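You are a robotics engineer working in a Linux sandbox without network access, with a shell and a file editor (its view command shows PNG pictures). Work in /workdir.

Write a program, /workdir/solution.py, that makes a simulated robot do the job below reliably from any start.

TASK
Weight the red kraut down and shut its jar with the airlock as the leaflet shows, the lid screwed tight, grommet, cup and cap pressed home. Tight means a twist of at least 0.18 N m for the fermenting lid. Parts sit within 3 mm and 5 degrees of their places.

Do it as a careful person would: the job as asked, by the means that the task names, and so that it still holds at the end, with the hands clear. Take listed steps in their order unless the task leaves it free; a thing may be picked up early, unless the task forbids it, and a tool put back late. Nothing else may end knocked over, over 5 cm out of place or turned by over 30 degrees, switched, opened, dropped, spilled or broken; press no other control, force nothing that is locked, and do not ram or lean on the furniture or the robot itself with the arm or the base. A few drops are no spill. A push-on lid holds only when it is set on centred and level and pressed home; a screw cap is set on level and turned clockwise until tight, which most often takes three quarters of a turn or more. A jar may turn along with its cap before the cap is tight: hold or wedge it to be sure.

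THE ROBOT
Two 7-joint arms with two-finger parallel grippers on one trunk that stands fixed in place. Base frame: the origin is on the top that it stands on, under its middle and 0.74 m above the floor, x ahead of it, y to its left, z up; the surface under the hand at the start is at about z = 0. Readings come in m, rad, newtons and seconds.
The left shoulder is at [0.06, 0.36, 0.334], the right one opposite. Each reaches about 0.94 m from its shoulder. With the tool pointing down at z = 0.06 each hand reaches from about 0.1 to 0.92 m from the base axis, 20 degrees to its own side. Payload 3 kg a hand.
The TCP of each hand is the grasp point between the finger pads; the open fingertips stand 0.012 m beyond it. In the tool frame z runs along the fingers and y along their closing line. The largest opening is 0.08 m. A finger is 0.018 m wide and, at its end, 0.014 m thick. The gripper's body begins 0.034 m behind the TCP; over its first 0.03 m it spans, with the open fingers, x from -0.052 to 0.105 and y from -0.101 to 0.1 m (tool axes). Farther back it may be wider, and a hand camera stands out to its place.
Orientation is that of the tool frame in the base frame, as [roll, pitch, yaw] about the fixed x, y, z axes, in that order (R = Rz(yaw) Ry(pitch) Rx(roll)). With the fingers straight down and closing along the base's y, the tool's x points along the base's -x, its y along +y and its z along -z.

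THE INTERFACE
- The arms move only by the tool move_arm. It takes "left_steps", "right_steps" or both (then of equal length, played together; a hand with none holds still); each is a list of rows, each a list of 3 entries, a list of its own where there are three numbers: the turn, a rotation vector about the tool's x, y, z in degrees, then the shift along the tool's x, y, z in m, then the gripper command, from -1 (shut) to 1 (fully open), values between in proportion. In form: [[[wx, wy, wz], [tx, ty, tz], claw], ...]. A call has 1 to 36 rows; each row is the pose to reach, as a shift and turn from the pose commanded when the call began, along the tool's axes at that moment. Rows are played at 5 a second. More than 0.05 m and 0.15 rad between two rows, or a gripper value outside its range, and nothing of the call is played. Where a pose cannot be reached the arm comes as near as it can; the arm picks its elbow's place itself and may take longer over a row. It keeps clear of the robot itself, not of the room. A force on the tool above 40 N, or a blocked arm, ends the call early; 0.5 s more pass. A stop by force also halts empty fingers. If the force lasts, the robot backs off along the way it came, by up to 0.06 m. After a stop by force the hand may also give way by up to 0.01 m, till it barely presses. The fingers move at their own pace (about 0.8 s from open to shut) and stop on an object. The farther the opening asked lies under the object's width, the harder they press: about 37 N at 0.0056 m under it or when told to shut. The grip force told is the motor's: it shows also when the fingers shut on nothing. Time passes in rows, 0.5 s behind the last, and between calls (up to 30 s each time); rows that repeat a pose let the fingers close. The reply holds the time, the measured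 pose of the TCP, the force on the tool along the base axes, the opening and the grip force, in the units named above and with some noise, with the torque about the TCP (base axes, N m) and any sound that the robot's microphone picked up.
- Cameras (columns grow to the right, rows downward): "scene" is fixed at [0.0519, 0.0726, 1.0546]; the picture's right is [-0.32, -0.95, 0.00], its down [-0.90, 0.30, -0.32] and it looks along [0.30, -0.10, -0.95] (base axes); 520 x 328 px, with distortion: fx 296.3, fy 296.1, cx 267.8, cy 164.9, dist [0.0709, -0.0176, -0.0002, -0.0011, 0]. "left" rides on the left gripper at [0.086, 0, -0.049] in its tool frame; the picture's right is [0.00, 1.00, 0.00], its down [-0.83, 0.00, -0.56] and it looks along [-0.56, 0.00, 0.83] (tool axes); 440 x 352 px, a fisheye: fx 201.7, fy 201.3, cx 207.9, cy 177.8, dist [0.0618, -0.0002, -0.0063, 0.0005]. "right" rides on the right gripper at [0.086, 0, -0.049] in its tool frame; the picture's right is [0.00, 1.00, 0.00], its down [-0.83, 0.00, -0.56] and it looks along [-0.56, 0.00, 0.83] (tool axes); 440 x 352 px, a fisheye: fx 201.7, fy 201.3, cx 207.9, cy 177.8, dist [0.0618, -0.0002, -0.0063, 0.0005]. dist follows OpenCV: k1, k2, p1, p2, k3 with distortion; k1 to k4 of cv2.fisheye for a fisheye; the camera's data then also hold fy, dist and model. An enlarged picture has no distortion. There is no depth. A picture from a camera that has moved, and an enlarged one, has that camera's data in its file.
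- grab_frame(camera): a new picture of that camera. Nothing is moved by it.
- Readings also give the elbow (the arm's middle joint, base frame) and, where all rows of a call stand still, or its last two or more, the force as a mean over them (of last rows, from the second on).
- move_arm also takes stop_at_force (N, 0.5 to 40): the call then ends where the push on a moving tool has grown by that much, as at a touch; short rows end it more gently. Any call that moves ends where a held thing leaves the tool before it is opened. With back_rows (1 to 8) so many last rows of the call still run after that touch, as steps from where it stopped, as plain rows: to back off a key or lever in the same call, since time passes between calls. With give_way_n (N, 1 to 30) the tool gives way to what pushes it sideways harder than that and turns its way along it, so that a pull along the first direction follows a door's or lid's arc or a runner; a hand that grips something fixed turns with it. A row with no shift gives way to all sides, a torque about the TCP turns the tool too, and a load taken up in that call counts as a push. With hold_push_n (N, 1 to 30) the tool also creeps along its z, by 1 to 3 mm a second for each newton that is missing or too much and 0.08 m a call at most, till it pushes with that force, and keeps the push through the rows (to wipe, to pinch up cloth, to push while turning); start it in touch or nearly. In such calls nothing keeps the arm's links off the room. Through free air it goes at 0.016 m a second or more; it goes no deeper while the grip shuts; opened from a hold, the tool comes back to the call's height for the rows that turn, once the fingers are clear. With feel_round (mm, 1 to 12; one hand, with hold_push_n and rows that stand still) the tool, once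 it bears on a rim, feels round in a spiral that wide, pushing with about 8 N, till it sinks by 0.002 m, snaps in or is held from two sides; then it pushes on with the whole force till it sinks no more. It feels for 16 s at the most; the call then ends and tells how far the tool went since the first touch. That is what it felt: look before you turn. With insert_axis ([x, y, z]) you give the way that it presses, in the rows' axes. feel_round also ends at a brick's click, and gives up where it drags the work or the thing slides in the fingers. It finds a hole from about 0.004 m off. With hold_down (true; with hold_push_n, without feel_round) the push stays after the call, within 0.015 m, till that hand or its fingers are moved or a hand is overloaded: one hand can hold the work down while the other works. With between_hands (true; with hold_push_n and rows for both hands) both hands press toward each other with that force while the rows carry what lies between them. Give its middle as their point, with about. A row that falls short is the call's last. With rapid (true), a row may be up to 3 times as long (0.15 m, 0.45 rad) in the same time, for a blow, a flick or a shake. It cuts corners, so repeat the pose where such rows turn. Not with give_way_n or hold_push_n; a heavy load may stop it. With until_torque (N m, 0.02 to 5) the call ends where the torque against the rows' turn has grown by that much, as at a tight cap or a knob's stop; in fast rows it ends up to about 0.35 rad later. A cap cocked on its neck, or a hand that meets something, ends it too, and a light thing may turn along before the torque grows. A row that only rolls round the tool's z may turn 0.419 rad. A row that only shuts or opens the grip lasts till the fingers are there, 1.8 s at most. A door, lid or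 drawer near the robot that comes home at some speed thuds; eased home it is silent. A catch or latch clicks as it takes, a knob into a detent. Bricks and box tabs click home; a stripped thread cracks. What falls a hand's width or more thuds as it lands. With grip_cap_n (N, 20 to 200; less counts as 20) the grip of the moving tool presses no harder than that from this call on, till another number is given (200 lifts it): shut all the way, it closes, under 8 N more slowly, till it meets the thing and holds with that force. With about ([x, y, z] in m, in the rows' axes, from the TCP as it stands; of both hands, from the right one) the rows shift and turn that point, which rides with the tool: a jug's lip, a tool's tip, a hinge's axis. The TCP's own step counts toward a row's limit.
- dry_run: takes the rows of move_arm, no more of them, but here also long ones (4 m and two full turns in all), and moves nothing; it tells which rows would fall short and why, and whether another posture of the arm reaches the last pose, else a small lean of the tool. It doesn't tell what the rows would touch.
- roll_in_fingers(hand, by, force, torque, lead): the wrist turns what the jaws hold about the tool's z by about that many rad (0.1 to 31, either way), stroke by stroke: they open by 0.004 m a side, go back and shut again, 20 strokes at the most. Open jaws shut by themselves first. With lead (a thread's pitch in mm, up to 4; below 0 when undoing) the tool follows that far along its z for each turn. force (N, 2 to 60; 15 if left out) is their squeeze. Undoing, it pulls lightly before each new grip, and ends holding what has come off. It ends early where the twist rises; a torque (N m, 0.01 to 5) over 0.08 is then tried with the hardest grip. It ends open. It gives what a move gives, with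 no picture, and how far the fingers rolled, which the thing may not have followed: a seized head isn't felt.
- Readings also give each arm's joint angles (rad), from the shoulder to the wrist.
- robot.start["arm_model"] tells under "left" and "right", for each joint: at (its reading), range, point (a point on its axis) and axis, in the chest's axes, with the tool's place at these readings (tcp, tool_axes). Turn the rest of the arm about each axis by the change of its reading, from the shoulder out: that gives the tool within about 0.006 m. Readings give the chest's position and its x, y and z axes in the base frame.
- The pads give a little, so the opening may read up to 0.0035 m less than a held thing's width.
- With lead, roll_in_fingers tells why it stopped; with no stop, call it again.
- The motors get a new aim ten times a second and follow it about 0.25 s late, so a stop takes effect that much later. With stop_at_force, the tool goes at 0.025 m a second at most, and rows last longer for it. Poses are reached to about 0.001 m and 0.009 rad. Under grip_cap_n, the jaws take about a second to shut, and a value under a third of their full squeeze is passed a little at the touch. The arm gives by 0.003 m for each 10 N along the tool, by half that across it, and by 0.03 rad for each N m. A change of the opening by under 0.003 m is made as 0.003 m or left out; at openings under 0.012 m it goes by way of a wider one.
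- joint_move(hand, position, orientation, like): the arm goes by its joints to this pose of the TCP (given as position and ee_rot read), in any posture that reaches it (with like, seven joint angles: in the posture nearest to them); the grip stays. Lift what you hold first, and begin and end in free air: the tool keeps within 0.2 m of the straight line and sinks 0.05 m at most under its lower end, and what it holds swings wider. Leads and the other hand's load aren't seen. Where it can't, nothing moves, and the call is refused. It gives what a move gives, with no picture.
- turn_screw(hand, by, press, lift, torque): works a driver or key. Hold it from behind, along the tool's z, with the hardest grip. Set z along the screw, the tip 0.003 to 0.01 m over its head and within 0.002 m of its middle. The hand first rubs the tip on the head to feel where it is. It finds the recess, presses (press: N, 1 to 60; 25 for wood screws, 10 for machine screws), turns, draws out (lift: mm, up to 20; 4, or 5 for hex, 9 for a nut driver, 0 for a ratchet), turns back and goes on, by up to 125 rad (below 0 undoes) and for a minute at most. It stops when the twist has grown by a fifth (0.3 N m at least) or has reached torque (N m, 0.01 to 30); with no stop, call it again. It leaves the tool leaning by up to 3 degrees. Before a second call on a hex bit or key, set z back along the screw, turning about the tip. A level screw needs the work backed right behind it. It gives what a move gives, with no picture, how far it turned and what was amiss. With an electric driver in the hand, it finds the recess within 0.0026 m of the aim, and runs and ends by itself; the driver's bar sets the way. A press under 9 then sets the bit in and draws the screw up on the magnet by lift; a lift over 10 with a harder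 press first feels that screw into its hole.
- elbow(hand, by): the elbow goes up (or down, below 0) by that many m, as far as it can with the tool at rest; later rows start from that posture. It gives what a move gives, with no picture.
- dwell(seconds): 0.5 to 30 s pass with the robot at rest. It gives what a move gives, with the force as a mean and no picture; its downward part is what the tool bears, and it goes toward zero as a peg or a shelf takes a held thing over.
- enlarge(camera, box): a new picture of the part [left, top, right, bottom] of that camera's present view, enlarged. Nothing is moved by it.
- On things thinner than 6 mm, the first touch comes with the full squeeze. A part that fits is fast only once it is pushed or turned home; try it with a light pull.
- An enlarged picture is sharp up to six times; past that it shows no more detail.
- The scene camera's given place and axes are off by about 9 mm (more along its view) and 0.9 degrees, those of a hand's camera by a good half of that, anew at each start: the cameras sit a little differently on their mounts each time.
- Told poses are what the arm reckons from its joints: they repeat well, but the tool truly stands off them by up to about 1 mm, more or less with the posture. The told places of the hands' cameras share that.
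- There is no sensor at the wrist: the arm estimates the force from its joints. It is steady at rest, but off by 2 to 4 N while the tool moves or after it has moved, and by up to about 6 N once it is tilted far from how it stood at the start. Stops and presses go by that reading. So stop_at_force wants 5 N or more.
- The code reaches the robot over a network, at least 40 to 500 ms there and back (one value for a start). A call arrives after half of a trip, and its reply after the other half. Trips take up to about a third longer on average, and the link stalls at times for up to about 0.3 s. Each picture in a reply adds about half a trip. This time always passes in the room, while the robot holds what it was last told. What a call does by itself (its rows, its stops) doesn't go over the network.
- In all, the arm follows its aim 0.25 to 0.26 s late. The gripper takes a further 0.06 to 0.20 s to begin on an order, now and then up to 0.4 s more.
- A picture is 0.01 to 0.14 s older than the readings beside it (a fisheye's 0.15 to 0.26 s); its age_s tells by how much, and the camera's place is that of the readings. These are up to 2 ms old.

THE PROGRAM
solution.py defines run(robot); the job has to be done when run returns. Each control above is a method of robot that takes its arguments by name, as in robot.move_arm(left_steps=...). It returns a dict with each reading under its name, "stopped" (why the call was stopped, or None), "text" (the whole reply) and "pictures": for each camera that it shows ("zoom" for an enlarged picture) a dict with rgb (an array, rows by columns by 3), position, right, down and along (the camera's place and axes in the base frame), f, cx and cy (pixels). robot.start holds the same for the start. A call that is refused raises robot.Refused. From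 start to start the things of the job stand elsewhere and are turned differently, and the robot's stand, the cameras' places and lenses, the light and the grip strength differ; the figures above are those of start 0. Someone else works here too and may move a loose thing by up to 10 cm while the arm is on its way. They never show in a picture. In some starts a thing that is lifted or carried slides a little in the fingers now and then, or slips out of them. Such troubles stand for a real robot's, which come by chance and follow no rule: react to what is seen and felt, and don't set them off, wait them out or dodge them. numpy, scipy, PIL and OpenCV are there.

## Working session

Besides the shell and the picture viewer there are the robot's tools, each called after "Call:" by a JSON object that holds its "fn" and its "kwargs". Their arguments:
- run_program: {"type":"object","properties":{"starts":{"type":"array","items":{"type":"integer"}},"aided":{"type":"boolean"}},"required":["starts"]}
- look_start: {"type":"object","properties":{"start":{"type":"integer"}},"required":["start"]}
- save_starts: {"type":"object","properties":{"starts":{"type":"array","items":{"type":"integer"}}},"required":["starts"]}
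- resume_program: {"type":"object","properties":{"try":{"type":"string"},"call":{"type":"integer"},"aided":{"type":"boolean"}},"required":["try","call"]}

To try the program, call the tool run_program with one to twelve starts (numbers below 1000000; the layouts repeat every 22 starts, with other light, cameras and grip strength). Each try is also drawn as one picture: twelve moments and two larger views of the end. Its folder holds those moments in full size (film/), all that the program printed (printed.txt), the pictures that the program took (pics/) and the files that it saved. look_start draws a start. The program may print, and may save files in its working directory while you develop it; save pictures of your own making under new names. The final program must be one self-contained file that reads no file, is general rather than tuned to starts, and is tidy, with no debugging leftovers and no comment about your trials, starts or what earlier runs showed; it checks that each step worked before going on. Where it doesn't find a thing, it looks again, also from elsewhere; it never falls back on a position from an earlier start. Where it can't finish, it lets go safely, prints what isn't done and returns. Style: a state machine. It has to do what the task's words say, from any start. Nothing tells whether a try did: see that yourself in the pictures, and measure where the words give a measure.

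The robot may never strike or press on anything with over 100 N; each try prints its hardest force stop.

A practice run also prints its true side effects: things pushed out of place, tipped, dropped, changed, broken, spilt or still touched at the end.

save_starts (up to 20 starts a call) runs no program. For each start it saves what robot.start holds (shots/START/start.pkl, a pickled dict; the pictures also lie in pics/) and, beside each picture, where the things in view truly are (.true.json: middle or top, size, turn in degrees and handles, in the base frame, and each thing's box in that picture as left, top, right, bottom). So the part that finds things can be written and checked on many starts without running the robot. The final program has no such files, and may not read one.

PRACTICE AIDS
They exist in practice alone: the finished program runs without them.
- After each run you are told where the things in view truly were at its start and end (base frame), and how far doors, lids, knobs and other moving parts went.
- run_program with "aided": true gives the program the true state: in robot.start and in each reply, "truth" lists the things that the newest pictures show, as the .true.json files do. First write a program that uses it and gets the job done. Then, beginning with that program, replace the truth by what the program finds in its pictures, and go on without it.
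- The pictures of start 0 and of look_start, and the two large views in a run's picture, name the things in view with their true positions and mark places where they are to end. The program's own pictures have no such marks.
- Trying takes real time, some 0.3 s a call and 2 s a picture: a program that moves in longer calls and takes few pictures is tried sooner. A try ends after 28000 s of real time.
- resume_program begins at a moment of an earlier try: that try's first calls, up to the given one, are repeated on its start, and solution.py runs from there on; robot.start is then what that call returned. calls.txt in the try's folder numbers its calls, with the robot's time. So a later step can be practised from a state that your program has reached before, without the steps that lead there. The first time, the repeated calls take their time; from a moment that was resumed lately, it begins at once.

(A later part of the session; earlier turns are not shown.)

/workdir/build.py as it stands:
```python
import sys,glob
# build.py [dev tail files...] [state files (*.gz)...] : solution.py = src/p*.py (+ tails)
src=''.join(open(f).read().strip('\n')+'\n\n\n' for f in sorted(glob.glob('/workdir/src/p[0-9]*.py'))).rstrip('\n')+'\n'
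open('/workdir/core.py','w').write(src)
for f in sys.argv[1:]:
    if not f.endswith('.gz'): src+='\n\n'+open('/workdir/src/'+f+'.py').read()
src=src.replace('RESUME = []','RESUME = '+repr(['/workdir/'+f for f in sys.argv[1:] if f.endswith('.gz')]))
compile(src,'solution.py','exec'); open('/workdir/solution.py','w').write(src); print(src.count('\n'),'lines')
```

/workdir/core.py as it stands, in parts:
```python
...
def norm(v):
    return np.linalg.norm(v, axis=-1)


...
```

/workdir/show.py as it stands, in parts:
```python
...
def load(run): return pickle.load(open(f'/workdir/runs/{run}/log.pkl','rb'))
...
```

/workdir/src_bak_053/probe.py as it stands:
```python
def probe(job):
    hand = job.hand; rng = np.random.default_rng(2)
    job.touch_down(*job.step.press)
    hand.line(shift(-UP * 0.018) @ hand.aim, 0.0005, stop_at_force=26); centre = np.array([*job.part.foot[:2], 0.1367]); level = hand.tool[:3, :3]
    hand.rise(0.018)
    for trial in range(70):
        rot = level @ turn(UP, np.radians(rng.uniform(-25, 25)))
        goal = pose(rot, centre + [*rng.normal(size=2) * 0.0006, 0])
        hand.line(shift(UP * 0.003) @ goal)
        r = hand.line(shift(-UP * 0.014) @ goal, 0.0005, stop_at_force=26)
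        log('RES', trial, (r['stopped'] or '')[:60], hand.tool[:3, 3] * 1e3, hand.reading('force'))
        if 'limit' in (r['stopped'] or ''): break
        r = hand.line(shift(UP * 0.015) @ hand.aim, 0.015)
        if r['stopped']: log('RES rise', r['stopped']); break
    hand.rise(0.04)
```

View /tmp/close055.png

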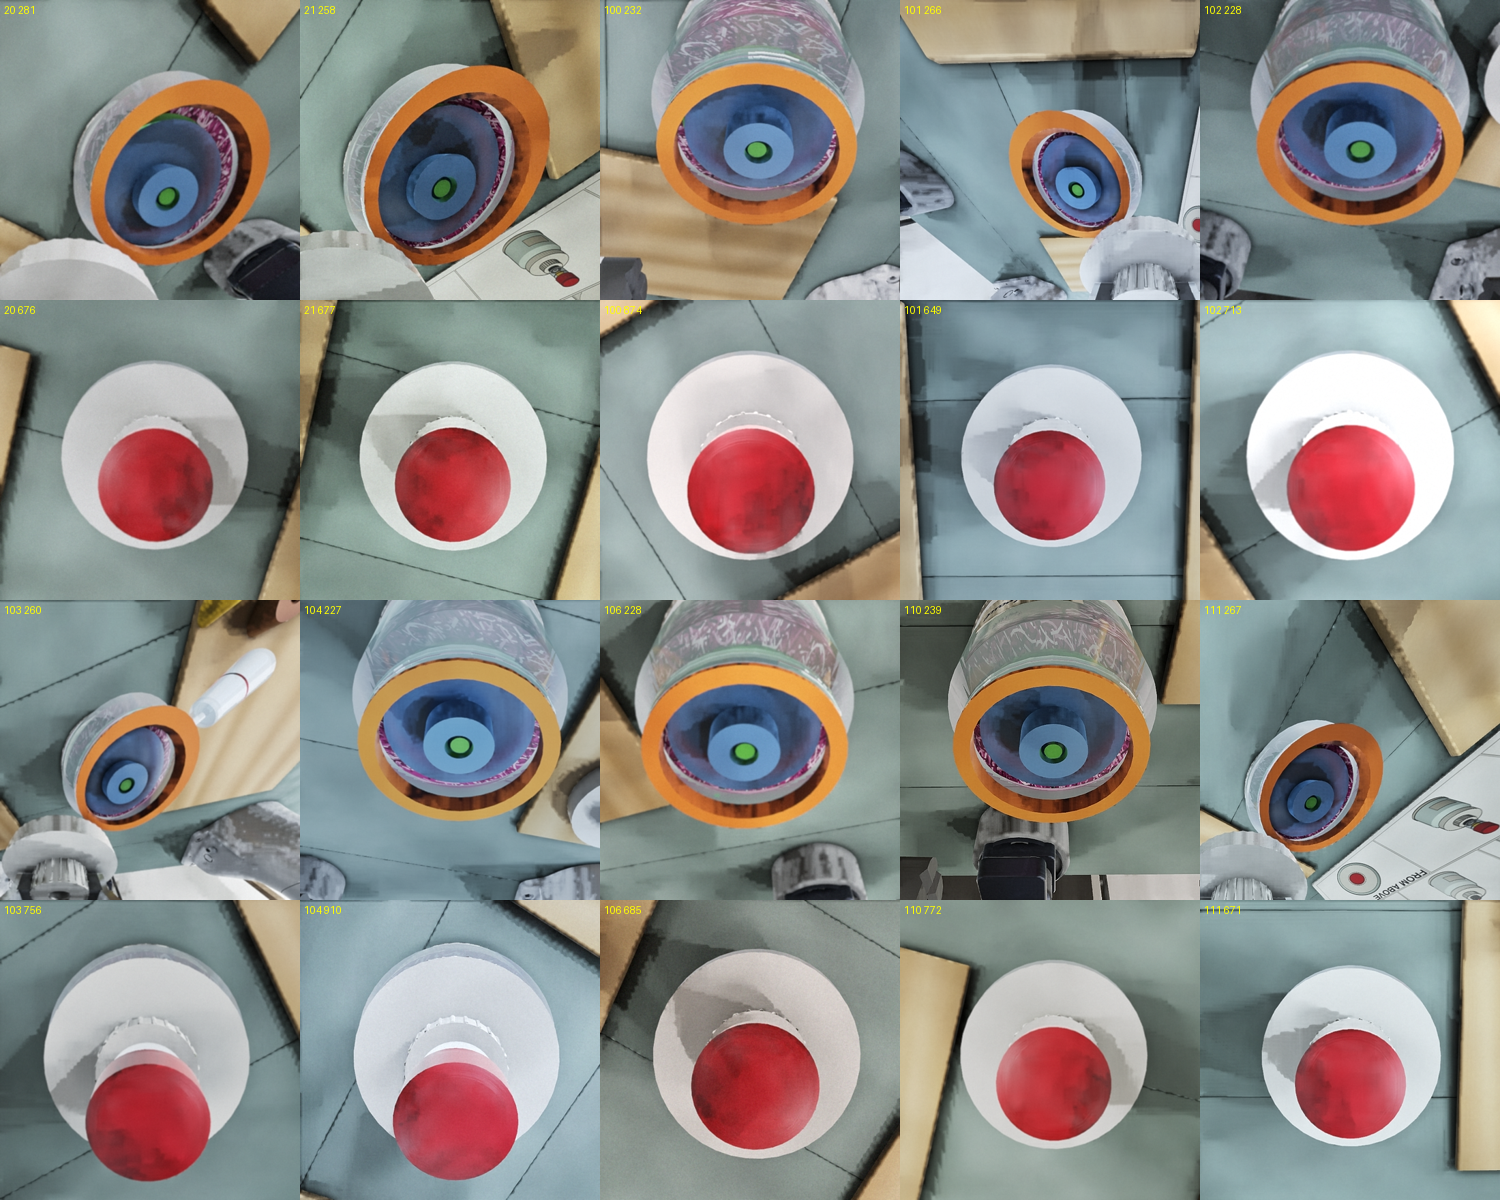

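```bash
cd /workdir && cat src/devlog.py; cat src/probe.py; sed -n '180,420p' runs/055_start110/calls.txt | awk '{printf "%s:%s:%s  ", $1,$2,$4} END{print ""}'
```

```text
import pickle, time, traceback, sys, types, glob
RESUME = []
np.set_printoptions(precision=1, suppress=True, linewidth=200)
LOG = open('log.txt', 'w'); STORE = []; TRUTH = {}; HOPS = []; FITS = []; PLANS = []; T0 = time.process_time()
def log(*a):
    print(*a, file=LOG, flush=True)
NAMES = {'kraut jar': JAR, 'packing disc': DISC, 'pickling weight': WEIGHT, 'jar seal': SEAL, 'fermenting lid': LID,
         'rubber grommet': GROMMET, 'airlock cup': CUP, 'airlock bell': BELL, 'airlock cap': CAP}
NAME = {v: k for k, v in NAMES.items()}
_call = Hand.call
NCALL = [0]
def call(self, control, **k):
    NCALL[0] += 1
    short = ' '.join((f'{len(v)}r {np.round(v[-1][0], 1)} {np.array(v[-1][1]) * 1e3} c{(v[-1][2] + 1) * 40:.0f}' if a.endswith('_steps') else f'{a}={np.round(v, 3).tolist()}') for a, v in k.items() if a not in ('like', 'orientation', 'hand', 'camera'))
    q0 = self.posture
    try:
        r = _call(self, control, **k)
        if 'like' in k: HOPS.append((self.side, q0, np.array(k['like']), self.posture))
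    except Setback as e:
        if 'like' in k: HOPS.append((self.side, q0, np.array(k['like']), None))
        log(f'  #{NCALL[0]} {self.side} {control} {short} REFUSED {e} {q0.round(2).tolist()} {np.round(k.get("like", 0), 2).tolist()}'); raise
    for th in r.get('truth', []): TRUTH[th['name']] = th
    extra = [l for l in r['text'].split('\n') if not l.startswith(('stops so far', 'left_', 'right_', 'clock', 'chest', 'left joints allow', 'right joints allow'))]
    if control in ('move_arm', 'joint_move', 'roll_in_fingers'):
        dq = f" dq {abs(self.posture - k['like']).max():.2f} q{self.posture}" if 'like' in k else ''
        log(f"  #{NCALL[0]} t{r['clock']:.0f} {self.side[0]} {control[:4]} {short} -> {self.reading('position') * 1e3} F{self.reading('force')} Tz{self.reading('torque')[2]:.2f} w{self.opening * 1e3:.1f} g{self.reading('gripper_force'):.0f}{dq} {' | '.join(extra)[:600]}")
    elif control == 'dry_run' and r.get(f'{self.side} hand would fall short'):
        log(f"  #{NCALL[0]} dry {short} {r['text'][:400]}")
    elif control == 'dwell' and any(extra): log(f"  #{NCALL[0]} dwell {' | '.join(extra)[:300]}")
    return r
Hand.call = call
_View = View.__init__
def view_init(self, picture, *a):
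    _View(self, picture, *a); self.args = (picture, *a)
View.__init__ = view_init
_view = Hand.view
STATE = ['']
def view(self, *a):
    v = _view(self, *a); picture = dict(v.args[0]); picture['rgb'] = cv2.imencode('.png', picture['rgb'])[1]
    STORE.append((STATE[0], self.side, (picture, *v.args[1:5], [plain(b) for b in v.carried]), NCALL[0], dict(TRUTH))); v.number = len(STORE) - 1
    return v
Hand.view = view
def plain(b): return b and ((b.shape.name, b.foot, b.axis) if isinstance(b, Body) else ('leaflet', b.frame))
def report(kind, start, body, views, others, more=''):
    FITS.append((kind, STATE[0], [v.number for v in views], plain(start), plain(body), [plain(o) for o in others]))
    b = body or start; th = TRUTH.get(NAME.get(b.shape)); f, t = evidence(b, views, others)
    log(f"   F{len(FITS) - 1} {kind} {b.shape.name} v{[v.number for v in views]} {'' if body else 'FAILED '}foot {b.foot * 1e3} tilt {b.tilt:.1f} moved {(b.foot - start.foot) * 1e3} {degrees_between(b.axis, start.axis):.1f}deg q{f / t:.2f} o{overlap(b, views, others):.2f}",
        f"err {(b.middle - th['centre']) * 1e3} tilt {th.get('tilt', 0)}" if th and 'centre' in th else '', more)
_measure, _identify = measure, identify
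def measure(body, views, prior, others=(), *a, **k):
    r = _measure(body, views, prior, others, *a, **k); report('measure', body, r, views, others); return r
def identify(shape, views, place, others=(), *a, **k):
    r = _identify(shape, views, place, others, *a, **k); report('identify', Body.around(shape, place, UP), r[0], views, others, f'margin {r[1] * 1e3:.0f}'); return r
import gzip, io
SHAPES = {s.name: s for s in (JAR, STAND, *PARTS)}
def blank(name):
    return globals()[name].__new__(globals()[name])
def save(job, name):
    class P(pickle.Pickler):
        def reducer_override(self, o):
            if type(o).__name__ in ('Job', 'Rig', 'Hand', 'Arm', 'Lookout', 'Body', 'Lens', 'Leaflet', 'Ground', 'View'): return blank, (type(o).__name__,), o.__dict__
            return NotImplemented
        def persistent_id(self, o):
            if o is job.rig.hands[0].robot: return 'robot'
            if o is blank: return 'blank'
            if isinstance(o, Shape): return 'shape:' + o.name
            if isinstance(o, Step): return 'step:' + o.shape.name
            if job.lookout.ground and o is job.lookout.ground.cells: return 'cells'
    job.rig.readings.pop('pictures', None)
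    with gzip.open(f'state_{NCALL[0]}.gz', 'wb', 3) as f: P(f).dump((job, name, NCALL[0], TRUTH))
def restore(robot, path):
    class U(pickle.Unpickler):
        def persistent_load(self, i):
            if i == 'robot': return robot
            if i == 'blank': return blank
            if i == 'cells': return grid(np.arange(230), np.arange(500)) * Ground.CELL + Ground.CORNER
            return SHAPES[i[6:]] if i.startswith('shape:') else next(s for s in STEPS if s.shape.name == i[5:])
    job, name, NCALL[0], truth = U(gzip.open(path)).load(); TRUTH.update(truth); job.__dict__.setdefault('checks', 0); job.rig.__dict__.setdefault('setbacks', 0)
    for h in job.rig.hands: h.sounds = job.rig.__dict__.setdefault('sounds', [])
    return job, name
def wrap(name):
    old = getattr(Job, name)
    def new(self, *a):
        STATE[0] = f"{name} {self.step.shape.name if self.steps else ''}"
        log(f"== {STATE[0]} cpu{time.process_time() - T0:.0f} {a[0] if a else ''}")
        if name in ('find', 'pick', 'set_on', 'bed', 'press', 'screw', 'check'): save(self, name)
        if name == 'find': log('   truth', ' '.join(f"{NAMES[n].name}:{np.array(t['centre']) * 1e3}t{t.get('tilt')}y{t.get('yaw')}" for n, t in TRUTH.items() if NAMES.get(n) in self.lookout.stack))
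        if name == 'pick': PLANS.append(dict(step=self.step.shape.name, bodies=[plain(b) for b in self.bodies.values()], stack=[s.name for s in self.lookout.stack]))
        return old(self, *a)
    setattr(Job, name, new)
for name in ('prepare', 'find', 'pick', 'examine', 'set_on', 'set_aside', 'bed', 'ease', 'press', 'screw', 'check', 'recover', 'note', 'give_up', 'finish'):
    if hasattr(Job, name): wrap(name)
_let_go, _sits, _felt = Job.let_go, Job.sits, Job.felt_above_seat
def where(self): return f"above seat {self.above_seat() * 1e3:.1f} off jar {(self.part.foot - self.bodies[JAR].foot)[:2] * 1e3} tilt {self.part.tilt:.1f}"
def let_go(self):
    log(f"   LETGO {where(self)} lean {degrees_between(self.hand.tool[:3, 2], -UP):.0f}"); _let_go(self)
def sits(self, *a):
    r = _sits(self, *a)
    if self.lookout.on_jar(self.part): log(f"   SITS {self.step.shape.name} {r} {where(self)}")
    return r
def felt(self, h):
    r = _felt(self, h); log(f"   FELT {r * 1e3:.1f}"); return r
Job.let_go, Job.sits, Job.felt_above_seat = let_go, sits, felt
def run(robot):
    try:
        if robot.start['clock'] > 1:
            path = next(p for p in RESUME if abs(restore(robot, p)[0].rig.readings['clock'] - robot.start['clock']) < 3)
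            job, name = restore(robot, path)
            probe(job) if 'probe' in globals() else job.run(getattr(job, name))
        else:
            job = Job(robot); job.run(job.prepare)
    except Exception:
        log(traceback.format_exc()); print(traceback.format_exc()[-600:])
    log(f'cpu{time.process_time() - T0:.0f}'); print(f'calls {NCALL[0]} cpu {time.process_time() - T0:.0f}')
    pickle.dump(dict(store=STORE, hops=HOPS, truth=TRUTH, fits=FITS, plans=PLANS), open('log.pkl', 'wb'))
def probe(job):
    job.rig.sounds[:] = ['snap', 'pop']; job.PATIENCE = 9; job.hand.rest(); job.hand.aim = job.hand.tool
    job.run(job.press)
180:281.2:joint_move  181:283.6:joint_move  182:284.9:dwell  183:285.3:enlarge  184:285.8:enlarge  185:290.0:joint_move  186:290.4:dry_run  187:291.8:dwell  188:292.2:enlarge  189:294.0:move_arm  190:295.2:move_arm  191:296.6:dwell  192:298.9:move_arm  193:306.0:move_arm  194:307.7:move_arm  195:310.2:joint_move  196:312.6:joint_move  197:314.0:dwell  198:314.4:enlarge  199:315.0:enlarge  200:318.3:joint_move  201:321.3:joint_move  202:322.7:dwell  203:323.1:enlarge  204:323.8:enlarge  205:327.4:joint_move  206:330.1:joint_move  207:331.6:dwell  208:331.9:grab_frame  209:334.3:joint_move  210:335.7:dwell  211:336.1:enlarge  212:336.7:grab_frame  213:346.8:joint_move  214:348.4:joint_move  215:351.0:joint_move  216:352.8:joint_move  217:353.2:dry_run  218:355.9:move_arm  219:357.3:dwell  220:357.7:enlarge  221:359.4:move_arm  222:360.7:dwell  223:362.8:move_arm  224:364.5:move_arm  225:367.6:move_arm  226:369.5:move_arm  227:370.9:dwell  228:371.3:enlarge  229:373.5:joint_move  230:373.9:dry_run  231:375.2:dwell  232:375.6:grab_frame  233:376.1:enlarge  234:378.1:move_arm  235:379.5:dwell  236:379.9:enlarge  237:380.5:enlarge  238:381.9:move_arm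  239:383.4:dwell  240:385.6:move_arm  241:387.4:move_arm  242:389.1:move_arm  243:390.9:move_arm  244:392.9:move_arm  245:395.3:joint_move  246:396.7:dwell  247:397.1:enlarge  248:397.6:enlarge  249:401.1:joint_move  250:404.2:joint_move  251:405.6:dwell  252:405.9:enlarge  253:406.5:enlarge  254:409.0:joint_move  255:409.4:dry_run  256:410.8:dwell  257:411.2:enlarge  258:413.1:move_arm  259:414.2:move_arm  260:415.6:dwell  261:420.5:move_arm  262:422.0:move_arm  263:423.1:move_arm  264:425.7:move_arm  265:428.1:move_arm  266:430.0:move_arm  267:431.3:dwell  268:432.4:move_arm  269:433.8:dwell  270:434.9:move_arm  271:445.1:move_arm  272:446.6:dwell  273:447.7:move_arm  274:449.1:dwell  275:450.2:move_arm  276:459.3:move_arm  277:460.7:dwell  278:461.8:move_arm  279:463.1:dwell  280:466.6:move_arm  281:468.1:dwell  282:469.2:move_arm  283:470.6:dwell  284:471.7:move_arm  285:474.4:move_arm  286:475.8:dwell  287:477.2:dwell  288:479.5:move_arm  289:480.9:dwell  290:482.3:dwell  291:484.6:move_arm  292:486.7:move_arm  293:487.9:move_arm  294:491.2:move_arm  295:493.1:move_arm  296:494.9:move_arm  297:496.3:dwell  298:497.4:move_arm  299:498.8:dwell  300:499.8:move_arm  301:506.6:move_arm  302:508.0:dwell  303:509.1:move_arm  304:510.5:dwell  305:511.6:move_arm  306:513.8:move_arm  307:515.2:dwell  308:516.6:dwell  309:519.0:move_arm  310:520.4:dwell  311:521.7:dwell  312:524.0:move_arm  313:525.4:dwell  314:526.8:dwell  315:535.8:move_arm  316:537.1:dwell  317:538.6:dwell  318:539.7:move_arm  319:550.4:move_arm  320:552.5:move_arm  321:553.5:move_arm  322:557.1:move_arm  323:558.9:move_arm  324:561.1:move_arm  325:562.6:dwell  326:563.6:move_arm  327:565.0:dwell  328:566.1:move_arm  329:571.2:move_arm  330:572.6:dwell  331:573.7:move_arm  332:575.0:dwell  333:576.1:move_arm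  334:577.3:move_arm  335:578.7:dwell  336:579.8:move_arm  337:581.1:dwell  338:582.2:move_arm  339:583.5:move_arm  340:585.1:move_arm  341:586.6:move_arm  342:588.3:move_arm  343:590.8:joint_move  344:592.2:dwell  345:592.6:enlarge  346:593.2:enlarge  347:596.6:joint_move  348:599.7:joint_move  349:601.1:dwell  350:601.5:enlarge  351:602.1:enlarge  352:604.7:joint_move  353:606.7:joint_move  354:608.1:dwell  355:608.5:grab_frame  356:612.0:joint_move  357:614.5:joint_move  358:615.9:dwell  359:616.2:enlarge  360:616.8:grab_frame  361:622.3:joint_move  362:624.9:joint_move  363:625.3:dry_run  364:627.4:move_arm  365:628.8:dwell  366:629.2:enlarge  367:630.7:move_arm  368:632.1:dwell  369:634.2:move_arm  370:636.7:move_arm  371:639.6:move_arm  372:641.3:move_arm  373:642.7:dwell  374:643.1:enlarge  375:647.4:joint_move  376:650.2:joint_move  377:652.0:move_arm  378:653.6:move_arm  379:655.7:move_arm  380:659.3:joint_move  381:662.6:joint_move  382:664.0:dwell  383:664.3:grab_frame  384:667.4:joint_move  385:668.8:dwell  386:669.1:enlarge  387:669.7:grab_frame  388:675.8:joint_move  389:679.0:joint_move  390:679.4:dry_run  391:681.5:move_arm  392:682.9:dwell  393:683.3:enlarge  394:684.7:move_arm  395:686.1:dwell  396:688.2:move_arm  397:690.1:move_arm  398:693.2:move_arm  399:694.9:move_arm  400:696.2:dwell  401:696.6:enlarge  402:700.6:joint_move  403:704.1:joint_move  404:704.5:dry_run  405:708.0:move_arm  406:709.6:move_arm  407:711.3:move_arm  408:713.0:move_arm  409:715.0:move_arm  410:717.0:joint_move  411:718.4:dwell  412:718.8:grab_frame  413:722.8:joint_move  414:725.7:joint_move  415:729.1:joint_move  416:731.7:joint_move  417:733.1:dwell  418:733.4:enlarge  419:734.0:grab_frame  420:742.3:joint_move  
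```

View /workdir/runs/055_start110/film.png

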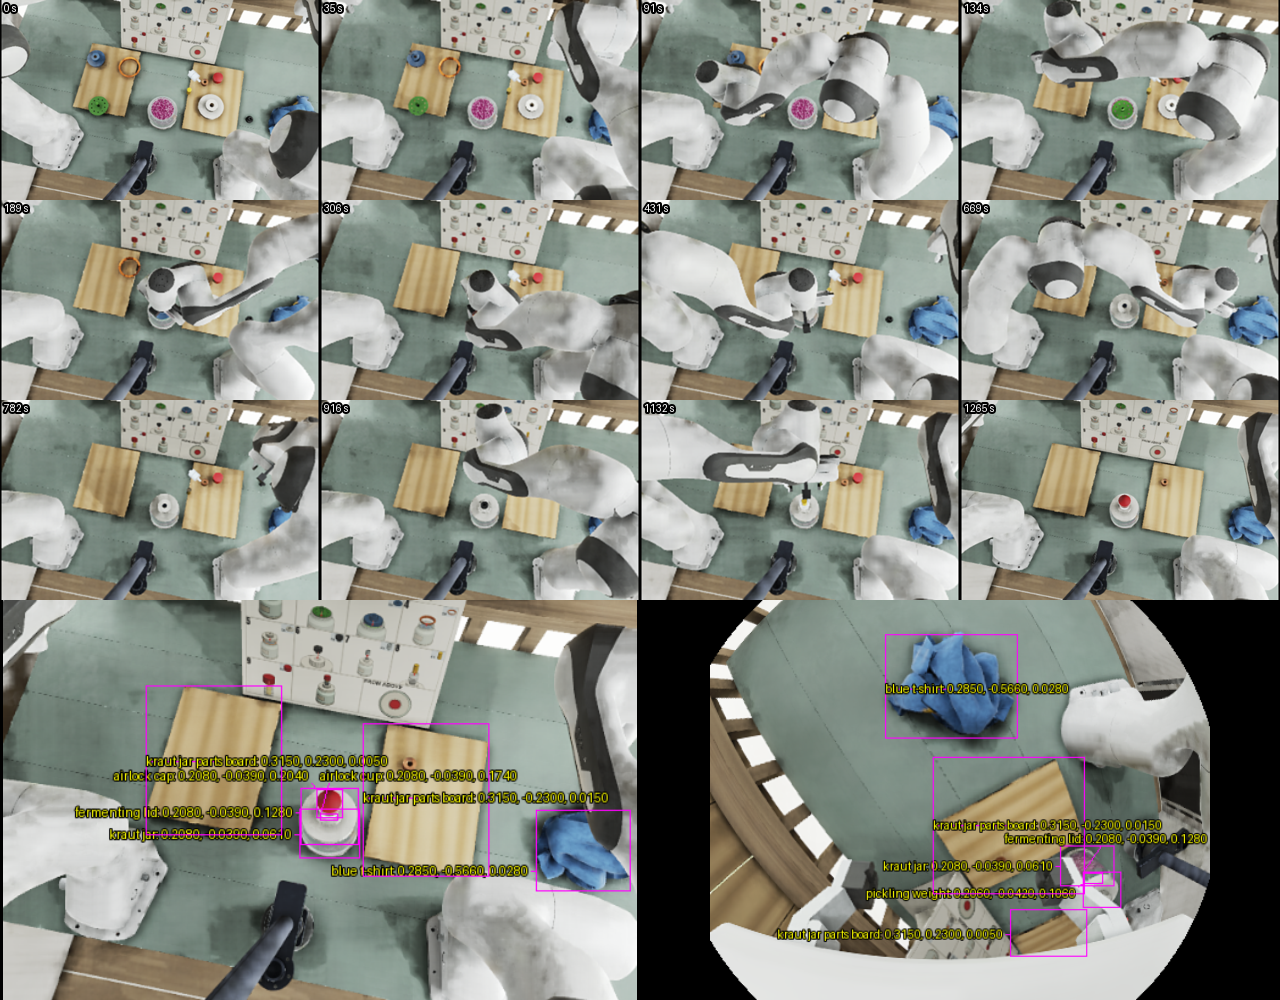

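```bash
cd /workdir && cat > off.py <<'E'
import sys,glob,pickle,numpy as np
np.set_printoptions(precision=1,suppress=True)
for run in sys.argv[1:]:
  for f in sorted(glob.glob(f'runs/{run}_*/log.pkl')):
    d=pickle.load(open(f,'rb')); seq={}
    for st,side,_,n,tr in d['store']:
        if 'kraut jar' not in tr: continue
        j=np.array(tr['kraut jar']['centre'][:2])
        o=[np.array(tr[k]['centre'][:2])-j if k in tr else np.array([9,9]) for k in('packing disc','pickling weight')]
        seq[st]=(o,j)
    out=f.split('/')[1]
    for st in ('find weight','find seal','find lid','set_on lid','screw lid','check lid','find cup','check cap'):
        if st in seq:
            o,j=seq[st]; out+=f" |{st.split()[0][:3]}{st.split()[1][:3]} "+'/'.join(f'{np.linalg.norm(x)*1e3:.1f}' if np.linalg.norm(x)<.02 else '-' for x in o)
    print(out)
E
python3 off.py 053 043 03? 04[0-2] 2>&1 | tail -40; python3 - <<'E'
import pickle,glob
d=pickle.load(open(glob.glob('/workdir/runs/053_*/log.pkl')[0],'rb')); print(d['truth']['packing disc'], d['truth']['pickling weight'])
E
```

```text
053_start49 |finwei 1.0/- |finsea 1.0/0.0 |finlid 1.0/0.0 |setlid 1.0/0.0 |scrlid 1.4/0.0 |chelid 1.4/1.0 |fincup 1.4/1.0 |checap 1.0/1.0
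053_start50 |finwei 0.0/- |finsea 0.0/0.0 |finlid 0.0/0.0 |setlid 0.0/0.0 |scrlid 0.0/1.0 |chelid 0.0/1.0 |fincup 0.0/1.0 |checap 0.0/1.0
053_start66 |finwei 1.0/- |finsea 1.0/1.0 |finlid 1.0/1.0 |setlid 1.0/1.0 |scrlid 0.0/1.0 |chelid 1.4/1.4 |fincup 1.4/1.4 |checap 1.4/1.4
053_start69 |finwei 1.0/- |finsea 1.0/1.0 |finlid 1.0/1.0 |setlid 1.0/1.0 |scrlid 1.0/1.0 |chelid 0.0/1.4 |fincup 0.0/1.4 |checap 0.0/1.4
053_start70 |finwei 0.0/- |finsea 0.0/1.0 |finlid 0.0/1.4 |setlid 0.0/1.4 |scrlid 0.0/1.4 |chelid 0.0/1.0 |fincup 0.0/1.0 |checap 1.0/0.0
053_start75 |finwei 1.0/- |finsea 1.0/1.0 |finlid 1.0/1.0 |setlid 1.0/1.0 |scrlid 1.0/1.0 |chelid 1.0/0.0 |fincup 1.0/0.0 |checap 1.0/0.0
053_start83 |finwei 1.0/- |finsea 1.0/1.0 |finlid 1.0/1.0 |setlid 1.0/1.0 |scrlid 0.0/0.0 |chelid 0.0/0.0 |fincup 0.0/0.0 |checap 0.0/0.0
053_start85 |finwei 0.0/- |finsea 0.0/1.0 |finlid 1.0/1.0 |setlid 1.0/1.0 |scrlid 0.0/1.0 |chelid 1.0/1.0 |fincup 1.0/1.0 |checap 1.0/1.0
043_start44 |finwei 1.0/- |finsea 1.0/1.0 |finlid 2.2/3.2 |setlid 2.2/3.2 |scrlid 2.8/3.6 |chelid 2.8/3.2 |fincup 2.2/3.0 |checap 2.8/3.2
043_start49 |finwei 0.0/- |finsea 0.0/1.4 |finlid 0.0/1.4 |setlid 0.0/1.4 |scrlid 0.0/1.4 |chelid 1.0/1.4
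043_start50 |finwei 1.0/- |finsea -/-
043_start51 |finwei 0.0/- |finsea 0.0/1.0 |finlid 0.0/1.0 |setlid 0.0/1.0 |scrlid 0.0/0.0 |chelid 1.0/1.0 |fincup 1.0/1.0 |checap 1.0/1.0
043_start56 |finwei 1.0/- |finsea 1.0/1.0 |finlid 1.0/1.0 |setlid 1.0/1.0 |scrlid 1.0/1.0 |chelid 1.0/1.0 |fincup 1.4/1.0 |checap 1.4/1.0
043_start58 |finwei 1.0/- |finsea 1.0/0.0 |finlid 1.0/0.0 |setlid 1.0/0.0 |scrlid 0.0/0.0 |chelid 0.0/0.0 |fincup 1.0/0.0 |checap 1.0/0.0
030_start24 |finwei 0.0/- |finsea 0.0/1.4 |finlid 1.0/1.0 |setlid 1.0/1.0 |scrlid 0.0/1.0 |chelid 0.0/1.0 |fincup 0.0/1.0 |checap 0.0/1.0
030_start25 |finwei 1.0/- |finsea 1.0/1.0 |finlid 1.0/1.0 |setlid 1.0/1.0 |scrlid 1.0/1.0 |chelid 0.0/0.0 |fincup 0.0/0.0 |checap 0.0/0.0
030_start27 |finwei 1.0/- |finsea 1.0/1.0 |finlid 0.0/1.0 |setlid 0.0/1.0 |scrlid 0.0/0.0 |chelid 0.0/1.0 |fincup 0.0/1.4
030_start28 |finwei 0.0/- |finsea 0.0/0.0 |finlid 0.0/1.0 |setlid 0.0/1.0 |scrlid 0.0/0.0 |chelid 0.0/1.0 |fincup 0.0/1.0 |checap 0.0/0.0
030_start29 |finwei 1.0/- |finsea 1.0/0.0 |finlid 1.0/0.0 |setlid 1.0/0.0 |scrlid 1.4/1.0 |chelid 1.0/1.4 |fincup 1.0/1.4 |checap 1.0/1.0
030_start31 |finwei 1.0/- |finsea 1.0/1.0 |finlid 1.0/1.0 |setlid 1.0/1.0 |scrlid 1.0/1.0 |chelid 1.0/1.4 |fincup 0.0/1.0 |checap 0.0/1.0
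030_start34 |finwei 0.0/- |finsea 0.0/0.0 |finlid 1.0/0.0 |setlid 0.0/0.0 |scrlid 1.0/0.0 |chelid 0.0/0.0
030_start36 |finwei 0.0/- |finsea 0.0/0.0 |finlid 0.0/0.0 |setlid 0.0/0.0 |scrlid 0.0/0.0 |chelid 0.0/1.0 |fincup 0.0/1.0 |checap 0.0/1.0
031_start29
032_start29
033_start29
034_start29
035_start29
036_start29
037_start29
038_start29
039_start29
040_start29
041_start29
042_start29
{'name': 'packing disc', 'centre': [0.347, -0.005, 0.103], 'size': [0.082, 0.082, 0.03], 'yaw': -74.0, 'tilt': 0, 'foot_top_z': [0.088, 0.118]} {'name': 'pickling weight', 'centre': [0.348, -0.004, 0.106], 'size': [0.077, 0.077, 0.028], 'yaw': -161.0, 'tilt': 0, 'foot_top_z': [0.092, 0.12]}
```

```bash
cd /workdir && python3 build.py devlog
```

```text
2083 lines
```

Call:
{"fn": "run_program", "kwargs": {"starts": [110,104,100], "aided": true}}

```text
start 110: the program ran to its end; ended at 1223 s after 695 calls; force stops 0; side effects: none; picture: runs/056_start110/film.png
truly, at the start (base frame, m): kraut jar middle [0.203, -0.033, 0.061], turned 104.0 degrees; packing disc middle [0.189, 0.237, 0.025], turned -22.0 degrees; pickling weight middle [0.391, 0.299, 0.024], turned 140.0 degrees; jar seal middle [0.381, 0.149, 0.015], turned 173.0 degrees; airlock bell middle [0.321, -0.121, 0.029], turned 38.0 degrees; fermenting lid middle [0.274, -0.221, 0.03], turned 113.0 degrees; rubber grommet middle [0.257, -0.387, 0.01], turned 78.0 degrees; airlock cup middle [0.391, -0.134, 0.028], turned -114.0 degrees; airlock cap middle [0.405, -0.231, 0.023], turned 75.0 degrees; kraut jar leaflet middle [0.57, 0.0, 0.133], turned -90.0 degrees; blue t-shirt middle [0.285, -0.566, 0.028], its own corners (two of the hem, then the upper outer ends) [[0.222, -0.548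, 0.002], [0.251, -0.635, 0.002], [0.281, -0.662, 0.001], [0.241, -0.484, 0.001]], the middle of its top edge [0.385, -0.587, 0.002], 20% lying open
truly, at the end (base frame, m): kraut jar middle [0.203, -0.034, 0.061], turned 106.0 degrees; airlock bell middle [0.203, -0.033, 0.191], turned 107.0 degrees; fermenting lid middle [0.203, -0.034, 0.128], turned -14.0 degrees; rubber grommet middle [0.203, -0.034, 0.149], turned -51.0 degrees; airlock cup middle [0.203, -0.034, 0.174], turned 37.0 degrees; airlock cap middle [0.203, -0.034, 0.204], turned 74.0 degrees; blue t-shirt middle [0.285, -0.566, 0.028], its own corners (two of the hem, then the upper outer ends) [[0.222, -0.548, 0.002], [0.251, -0.635, 0.002], [0.281, -0.662, 0.001], [0.241, -0.484, 0.001]], the middle of its top edge [0.385, -0.587, 0.002], 20% lying open; kraut jar parts board middle [0.315, 0.23, 0.005], turned -90.0 degrees; kraut jar parts board middle [0.315, -0.23, 0.015], turned -90.0 degrees
Done: the kraut is weighted down and the jar is shut with its airlock.
calls 695 cpu 96

start 104: the program ran to its end; ended at 995 s after 712 calls; force stops 0; side effects: none; picture: runs/056_start104/film.png
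truly, at the start (base frame, m): kraut jar middle [0.342, -0.111, 0.061], turned -15.0 degrees; pickling weight middle [0.321, 0.238, 0.024], turned -53.0 degrees; jar seal middle [0.365, 0.08, 0.015], turned -66.0 degrees; airlock bell middle [0.446, -0.431, 0.029], turned -176.0 degrees; fermenting lid middle [0.24, -0.3, 0.03], turned -90.0 degrees; rubber grommet middle [0.262, -0.434, 0.02], turned -68.0 degrees; airlock cup middle [0.364, -0.245, 0.028], turned -170.0 degrees; airlock cap middle [0.345, -0.418, 0.023], turned -96.0 degrees; kraut jar leaflet middle [0.577, -0.052, 0.133], turned -90.0 degrees; blue t-shirt middle [0.285, -0.666, 0.028], its own corners (two of the hem, then the upper outer ends) [[0.222, -0.648, 0.002], [0.251, -0.735, 0.002], [0.281, -0.762, 0.001], [0.241, -0.584, 0.001]], the middle of its top edge [0.385, -0.687, 0.002], 20% lying open; kraut jar parts board middle [0.315, -0.33, 0.015], turned -90.0 degrees
truly, at the end (base frame, m): kraut jar middle [0.343, -0.112, 0.061], turned -20.0 degrees; packing disc middle [0.343, -0.112, 0.103], turned 40.0 degrees; pickling weight middle [0.344, -0.112, 0.106], turned -129.0 degrees; airlock bell middle [0.342, -0.113, 0.191], turned -136.0 degrees; fermenting lid middle [0.343, -0.112, 0.128], turned 107.0 degrees; rubber grommet middle [0.343, -0.112, 0.149], turned -132.0 degrees; airlock cup middle [0.343, -0.112, 0.174], turned -3.0 degrees; airlock cap middle [0.343, -0.112, 0.204], turned 169.0 degrees; kraut jar parts board middle [0.315, -0.33, 0.015], turned -90.0 degrees; blue t-shirt middle [0.285, -0.666, 0.028], its own corners (two of the hem, then the upper outer ends) [[0.222, -0.648, 0.002], [0.251, -0.735, 0.002], [0.281, -0.762, 0.001], [0.241, -0.584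, 0.001]], the middle of its top edge [0.385, -0.687, 0.002], 20% lying open
grommet: it is no longer where it was
grommet: the fingers did not close on it
Done: the kraut is weighted down and the jar is shut with its airlock.
calls 712 cpu 99

start 100: the program ran to its end; ended at 885 s after 636 calls; force stops 2, the hardest at 42 N; side effects: none; picture: runs/056_start100/film.png
truly, at the start (base frame, m): kraut jar middle [0.275, 0.05, 0.061], turned -90.0 degrees; packing disc middle [0.216, 0.181, 0.025], turned -116.0 degrees; pickling weight middle [0.344, 0.352, 0.024], turned -159.0 degrees; jar seal middle [0.395, 0.24, 0.015], turned -90.0 degrees; airlock bell middle [0.417, -0.217, 0.029], turned -114.0 degrees; fermenting lid middle [0.24, -0.15, 0.03], turned -90.0 degrees; rubber grommet middle [0.353, -0.243, 0.02], turned -30.0 degrees; airlock cup middle [0.363, -0.188, 0.028], turned -79.0 degrees; airlock cap middle [0.379, -0.075, 0.023], turned 91.0 degrees; kraut jar leaflet middle [0.584, 0.06, 0.133], turned -89.0 degrees; kraut jar parts board middle [0.315, -0.18, 0.015], turned -90.0 degrees
truly, at the end (base frame, m): kraut jar middle [0.277, 0.047, 0.061], turned -96.0 degrees; packing disc middle [0.278, 0.048, 0.103], turned -141.0 degrees; pickling weight middle [0.277, 0.048, 0.106], turned -95.0 degrees; airlock bell middle [0.277, 0.048, 0.191], turned -109.0 degrees; fermenting lid middle [0.277, 0.047, 0.128], turned 121.0 degrees; rubber grommet middle [0.277, 0.047, 0.149], turned -1.0 degrees; airlock cup middle [0.277, 0.047, 0.174], turned -41.0 degrees; airlock cap middle [0.277, 0.047, 0.204], turned 131.0 degrees; blue t-shirt middle [0.285, -0.516, 0.028], its own corners (two of the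 hem, then the upper outer ends) [[0.222, -0.498, 0.002], [0.251, -0.585, 0.002], [0.281, -0.612, 0.001], [0.241, -0.434, 0.001]], the middle of its top edge [0.385, -0.537, 0.002], 20% lying open; kraut jar parts board middle [0.315, 0.28, 0.005], turned -90.0 degrees
Done: the kraut is weighted down and the jar is shut with its airlock.
calls 636 cpu 95
```

```bash
cd /workdir && python3 build.py && cmp solution.py final_055.py && cat src/p2a_view.py | sed -n 1,140p; ls runs/055_start110/pics | grep png | tr '\n' ' ' | cut -c1-2500
```

```text
1964 lines
# ---------------------------------------------------------------- pictures

FINGER_EDGES = MM * np.array([        # millimetres, in the tool's axes, y from a pad's inner face outward
    [[8.93, 9.29, -4.5], [8.72, 9.31, 7]], [[6.3, 4, 11.15], [6.3, 9, 11.15]],
    [[8.48, 3, -5.57], [8.48, 8.5, -5.57]], [[-8.85, 3, -5.72], [-8.85, 8, -5.72]],
    [[-7, 7.91, -6.14], [7, 7.9, -6.14]], [[8.94, 16.82, -8.1], [10.07, 23.71, -20.2]],
    [[10.18, 25.18, -25], [10.22, 25.18, -28]], [[-9.25, 9.06, -8.13], [-9.9, 13.98, -16.72]],
    [[8.7, 14.3, -4], [8.61, 14.27, 7]]])
BODY_EDGE = MM * np.array([[14.08, -30, -34.44], [14.08, 30, -34.44]])
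FINGER_WHITE = MM * np.array([[9.6, 16, -14], [9.8, 18, -17], [10, 19.5, -21], [10.2, 21, -26]])
HUES = {                              # hue, its range each way, least saturation
    "red": (-6, 19, 0.42), "orange": (25, 13, 0.55), "yellow": (51, 14, 0.52), "green": (108, 30, 0.28),
    "blue": (211, 20, 0.25), "magenta": (-43, 18, 0.25), "brown": (21, 7, 0.38), "wood": (37, 11, 0.2)}


def ramp(x, zero, one):
    return np.clip((x - zero) / (one - zero), 0, 1)


def told_camera(picture):
    return pose(np.array([picture["right"], picture["down"], picture["along"]]).T, picture["position"])


class Lens:
    """Maps between a camera's axes and its pixels."""

    def __init__(self, picture):
        self.fisheye = picture.get("model") == "fisheye"
        self.focal = np.array([picture["f"], picture.get("fy", picture["f"])])
        self.centre = np.array([picture["cx"], picture["cy"]]) - 0.5
        self.size = np.array(picture["rgb"].shape[1::-1])
        self.angles = np.linspace(0, 1.5, 300)
        if self.fisheye:
            self.radii = self.angles * np.polyval([*picture["dist"][::-1], 1], self.angles ** 2)

    def pixels(self, local):
        flat, depth = local[..., :2], local[..., 2]
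        if self.fisheye:
            radius = np.interp(np.arctan2(norm(flat), depth), self.angles, self.radii, right=9)
            return unit(flat) * radius[..., None] * self.focal + self.centre
        return flat / np.maximum(depth, 1e-3)[..., None] * self.focal + self.centre

    def rays(self, pixels):
        flat = (pixels - self.centre) / self.focal
        if self.fisheye:
            angle = np.interp(norm(flat), self.radii, self.angles)[..., None]
            return np.concatenate([unit(flat) * np.sin(angle), np.cos(angle)], -1)
        return unit(np.concatenate([flat, np.ones_like(flat[..., :1])], -1))

    def shows(self, pixels, border=2):
        inside = ((pixels > border) & (pixels < self.size - 1 - border)).all(-1)
        return inside & (norm((pixels - self.centre) / self.focal) < (1.08 if self.fisheye else 9))


class Sight:
    """Where a hand's camera looks from: the pose of the tool, and of the camera on it."""

    def __init__(self, lens, tool, mount, opening, carried=()):
        self.lens, self.tool, self.opening, self.carried = lens, tool, opening, carried
        self.camera = tool @ mount
        self.eye = self.camera[:3, 3]

    def sees(self, points, others=()):
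        return self.lens.shows(self.pixels(points)) & ~self.covered(points, others)

    def pixels(self, points):
        return self.lens.pixels((points - self.eye) @ self.camera[:3, :3])

    def rays(self, pixels):
        return unit(self.lens.rays(pixels) @ np.linalg.inv(self.camera[:3, :3]))

    def scale(self, point):
        """Pixels to the metre at a point."""
        return norm(self.pixels(point + MM * np.array(across(unit(point - self.eye)))) - self.pixels(point)).mean() / MM

    def covered(self, points, others=()):
        """Which points lie behind the gripper, what it carries, or other bodies."""
        back = inverse(self.tool)
        eye = carry(back, self.eye[None])[0]
        boxes = gripper_boxes(self.opening)[:5] + MM * np.array([[-1.2, -1.2, -1.2], [1.2, 1.2, 1.2]])
        boxes[4, 1, 0] = 0.018
        sight = carry(back, points) - eye + 1e-9
        hidden = sight[:, 2] < -1.4 * sight[:, 0]
        t = (boxes - eye) / sight[hidden, None, None]
        enter, leave = np.minimum(t[:, :, 0], t[:, :, 1]).max(-1), np.maximum(t[:, :, 0], t[:, :, 1]).min(-1)
        hidden[hidden] = ((enter < leave) & (enter < 1) & (leave > 0)).any(1)
        for body in (*others, *self.carried):
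            hidden |= body.first_hit(self.eye[None], unit(points - self.eye)) < norm(points - self.eye) - 0.0015
        return hidden

    def normals(self, points, tangents):
        """Pixels of edge points, their normals, and how far they move along these for a shift."""
        pixels = self.pixels(points)
        slope = (self.pixels(points[:, None] + 1e-5 * np.eye(3)) - pixels[:, None]) / 1e-5
        normals = unit((tangents[..., None] * slope).sum(1))[:, ::-1] * [-1, 1]
        return pixels, normals, dot(slope, normals[:, None])


class View(Sight):
    """A picture from a hand's camera."""

    def __init__(self, picture, tool, mount, opening, gain=1.0, carried=()):
        super().__init__(Lens(picture), tool, mount, opening, carried)
        self.rgb = cv2.GaussianBlur((picture["rgb"] * gain).astype(np.float32), (0, 0), 0.7)
        self.maps = {}

    def balance(self):
        """Gains that make the white fingers grey and bring the table's brightness to 128."""
        links = np.vstack([(FINGER_WHITE + Y * self.opening / 2) * [1, side, 1] for side in (1, -1)])
        white = np.median(self.at(self.rgb, carry(self.tool, links)), 0)
        table = grid(spaced(0.1, 0.45, 0.01), spaced(-0.6, 0.6, 0.01), [0])
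        table = self.at(self.rgb, table[self.sees(table)])
        return white.mean() / white * 128 / np.median(table, 0).mean()

    def likeness(self, colour):
        """For each pixel, from 0 to 1, how well it passes for the colour."""
        if colour not in self.maps:
            hue, saturation, value = np.moveaxis(cv2.cvtColor(self.rgb, cv2.COLOR_RGB2HSV), -1, 0)
            red, green, blue = np.moveaxis(self.rgb, -1, 0) / np.maximum(value, 1)
            greenish = green - (red + blue) / 2
            if colour in ("white", "paper"):
                like = ramp(greenish, 0.04, 0.02) * ramp(red - blue, 0.16, 0.08)
                like = like * (ramp(value, 115, 145) if colour == "white" else ramp(value, 70, 95))
            elif colour == "black":
                cool, warm = ramp(green - blue, 0.06, 0), ramp(greenish, 0.05, 0.025) * ramp(green - blue, 0.15, 0.1)
                like = np.maximum(cool, warm) * ramp(value, 85, 62) * ramp(saturation, 0.42, 0.27)
            else:
                middle, width, least = HUES[colour]
                like = (ramp(abs((hue - middle + 180) % 360 - 180), width + 3, width - 3)
                        * ramp(saturation, least - 0.07, least + 0.07) * ramp(value, 20, 40))
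                if colour == "wood":
                    like = like * ramp(saturation, 0.6, 0.5)
            self.maps[colour] = like.astype(np.float32)
        return self.maps[colour]

    def edge_strength(self, pixels, normals, blur):
        """From 0 to 1, how clearly an edge square to the normals passes each pixel (rows, columns, 2)."""
        blur = max(round(blur), 1)
        if blur not in self.maps:
            down, right = np.gradient(cv2.GaussianBlur(self.rgb, (0, 0), blur), axis=(0, 1))
000_left.png 000_right.png 000_scene.png 012_zoom.png 016_zoom.png 019_zoom.png 020_left.png 021_left.png 024_left.png 026_left.png 033_zoom.png 036_zoom.png 040_zoom.png 041_right.png 042_right.png 045_right.png 047_right.png 052_right.png 056_zoom.png 057_right.png 063_zoom.png 074_zoom.png 082_right.png 083_zoom.png 087_zoom.png 088_zoom.png 101_zoom.png 103_zoom.png 106_zoom.png 107_zoom.png 112_right.png 116_zoom.png 117_right.png 123_zoom.png 132_zoom.png 139_right.png 140_zoom.png 144_zoom.png 145_zoom.png 160_zoom.png 161_zoom.png 164_zoom.png 165_zoom.png 169_right.png 172_zoom.png 173_right.png 179_zoom.png 188_zoom.png 192_right.png 193_zoom.png 197_zoom.png 198_zoom.png 209_zoom.png 210_zoom.png 216_zoom.png 217_zoom.png 222_zoom.png 233_zoom.png 234_zoom.png 239_zoom.png 240_zoom.png 244_right.png 247_zoom.png 248_right.png 257_zoom.png 266_zoom.png 270_left.png 271_zoom.png 274_zoom.png 275_zoom.png 286_zoom.png 287_zoom.png 291_zoom.png 292_zoom.png 297_zoom.png 391_zoom.png 392_zoom.png 396_zoom.png 398_zoom.png 402_left.png 406_zoom.png 407_left.png 413_zoom.png 422_zoom.png 431_left.png 435_zoom.png 436_left.png 442_zoom.png 450_zoom.png 462_left.png 468_zoom.png 469_right.png 476_zoom.png 484_zoom.png 497_right.png 501_zoom.png 502_right.png 508_zoom.png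 517_zoom.png 522_right.png 523_zoom.png 526_zoom.png 527_zoom.png 538_zoom.png 539_zoom.png 542_zoom.png 543_zoom.png 549_zoom.png 564_zoom.png 565_zoom.png 569_zoom.png 570_zoom.png 575_right.png 579_zoom.png 580_right.png 585_zoom.png 593_zoom.png 600_right.png 601_zoom.png 604_zoom.png 605_zoom.png 615_zoom.png 616_zoom.png 620_zoom.png 621_zoom.png 625_zoom.png 643_zoom.png 644_zoom.png 648_zoom.png 649_zoom.png 653_right.png 657_zoom.png 658_right.png 668_zoom.png 676_zoom.png 680_left.png 681_zoom.png 684_zoom.png 685_zoom.png 697_zoom.png 698_zoom.png 702_zoom.png 703_zoom.png 707_left.png 710_zoom.png 711_left.png 716_zoom.png 724_zoom.png 728_left.png 729_zoom.png 732_zoom.png 733_zoom.png 744_zoom.png 745_zoom.png 749_zoom.png 750_zoom.png 754_zoom.png 771_zoom.png 772_zoom.png 777_zoom.png 778_zoom.png 
```

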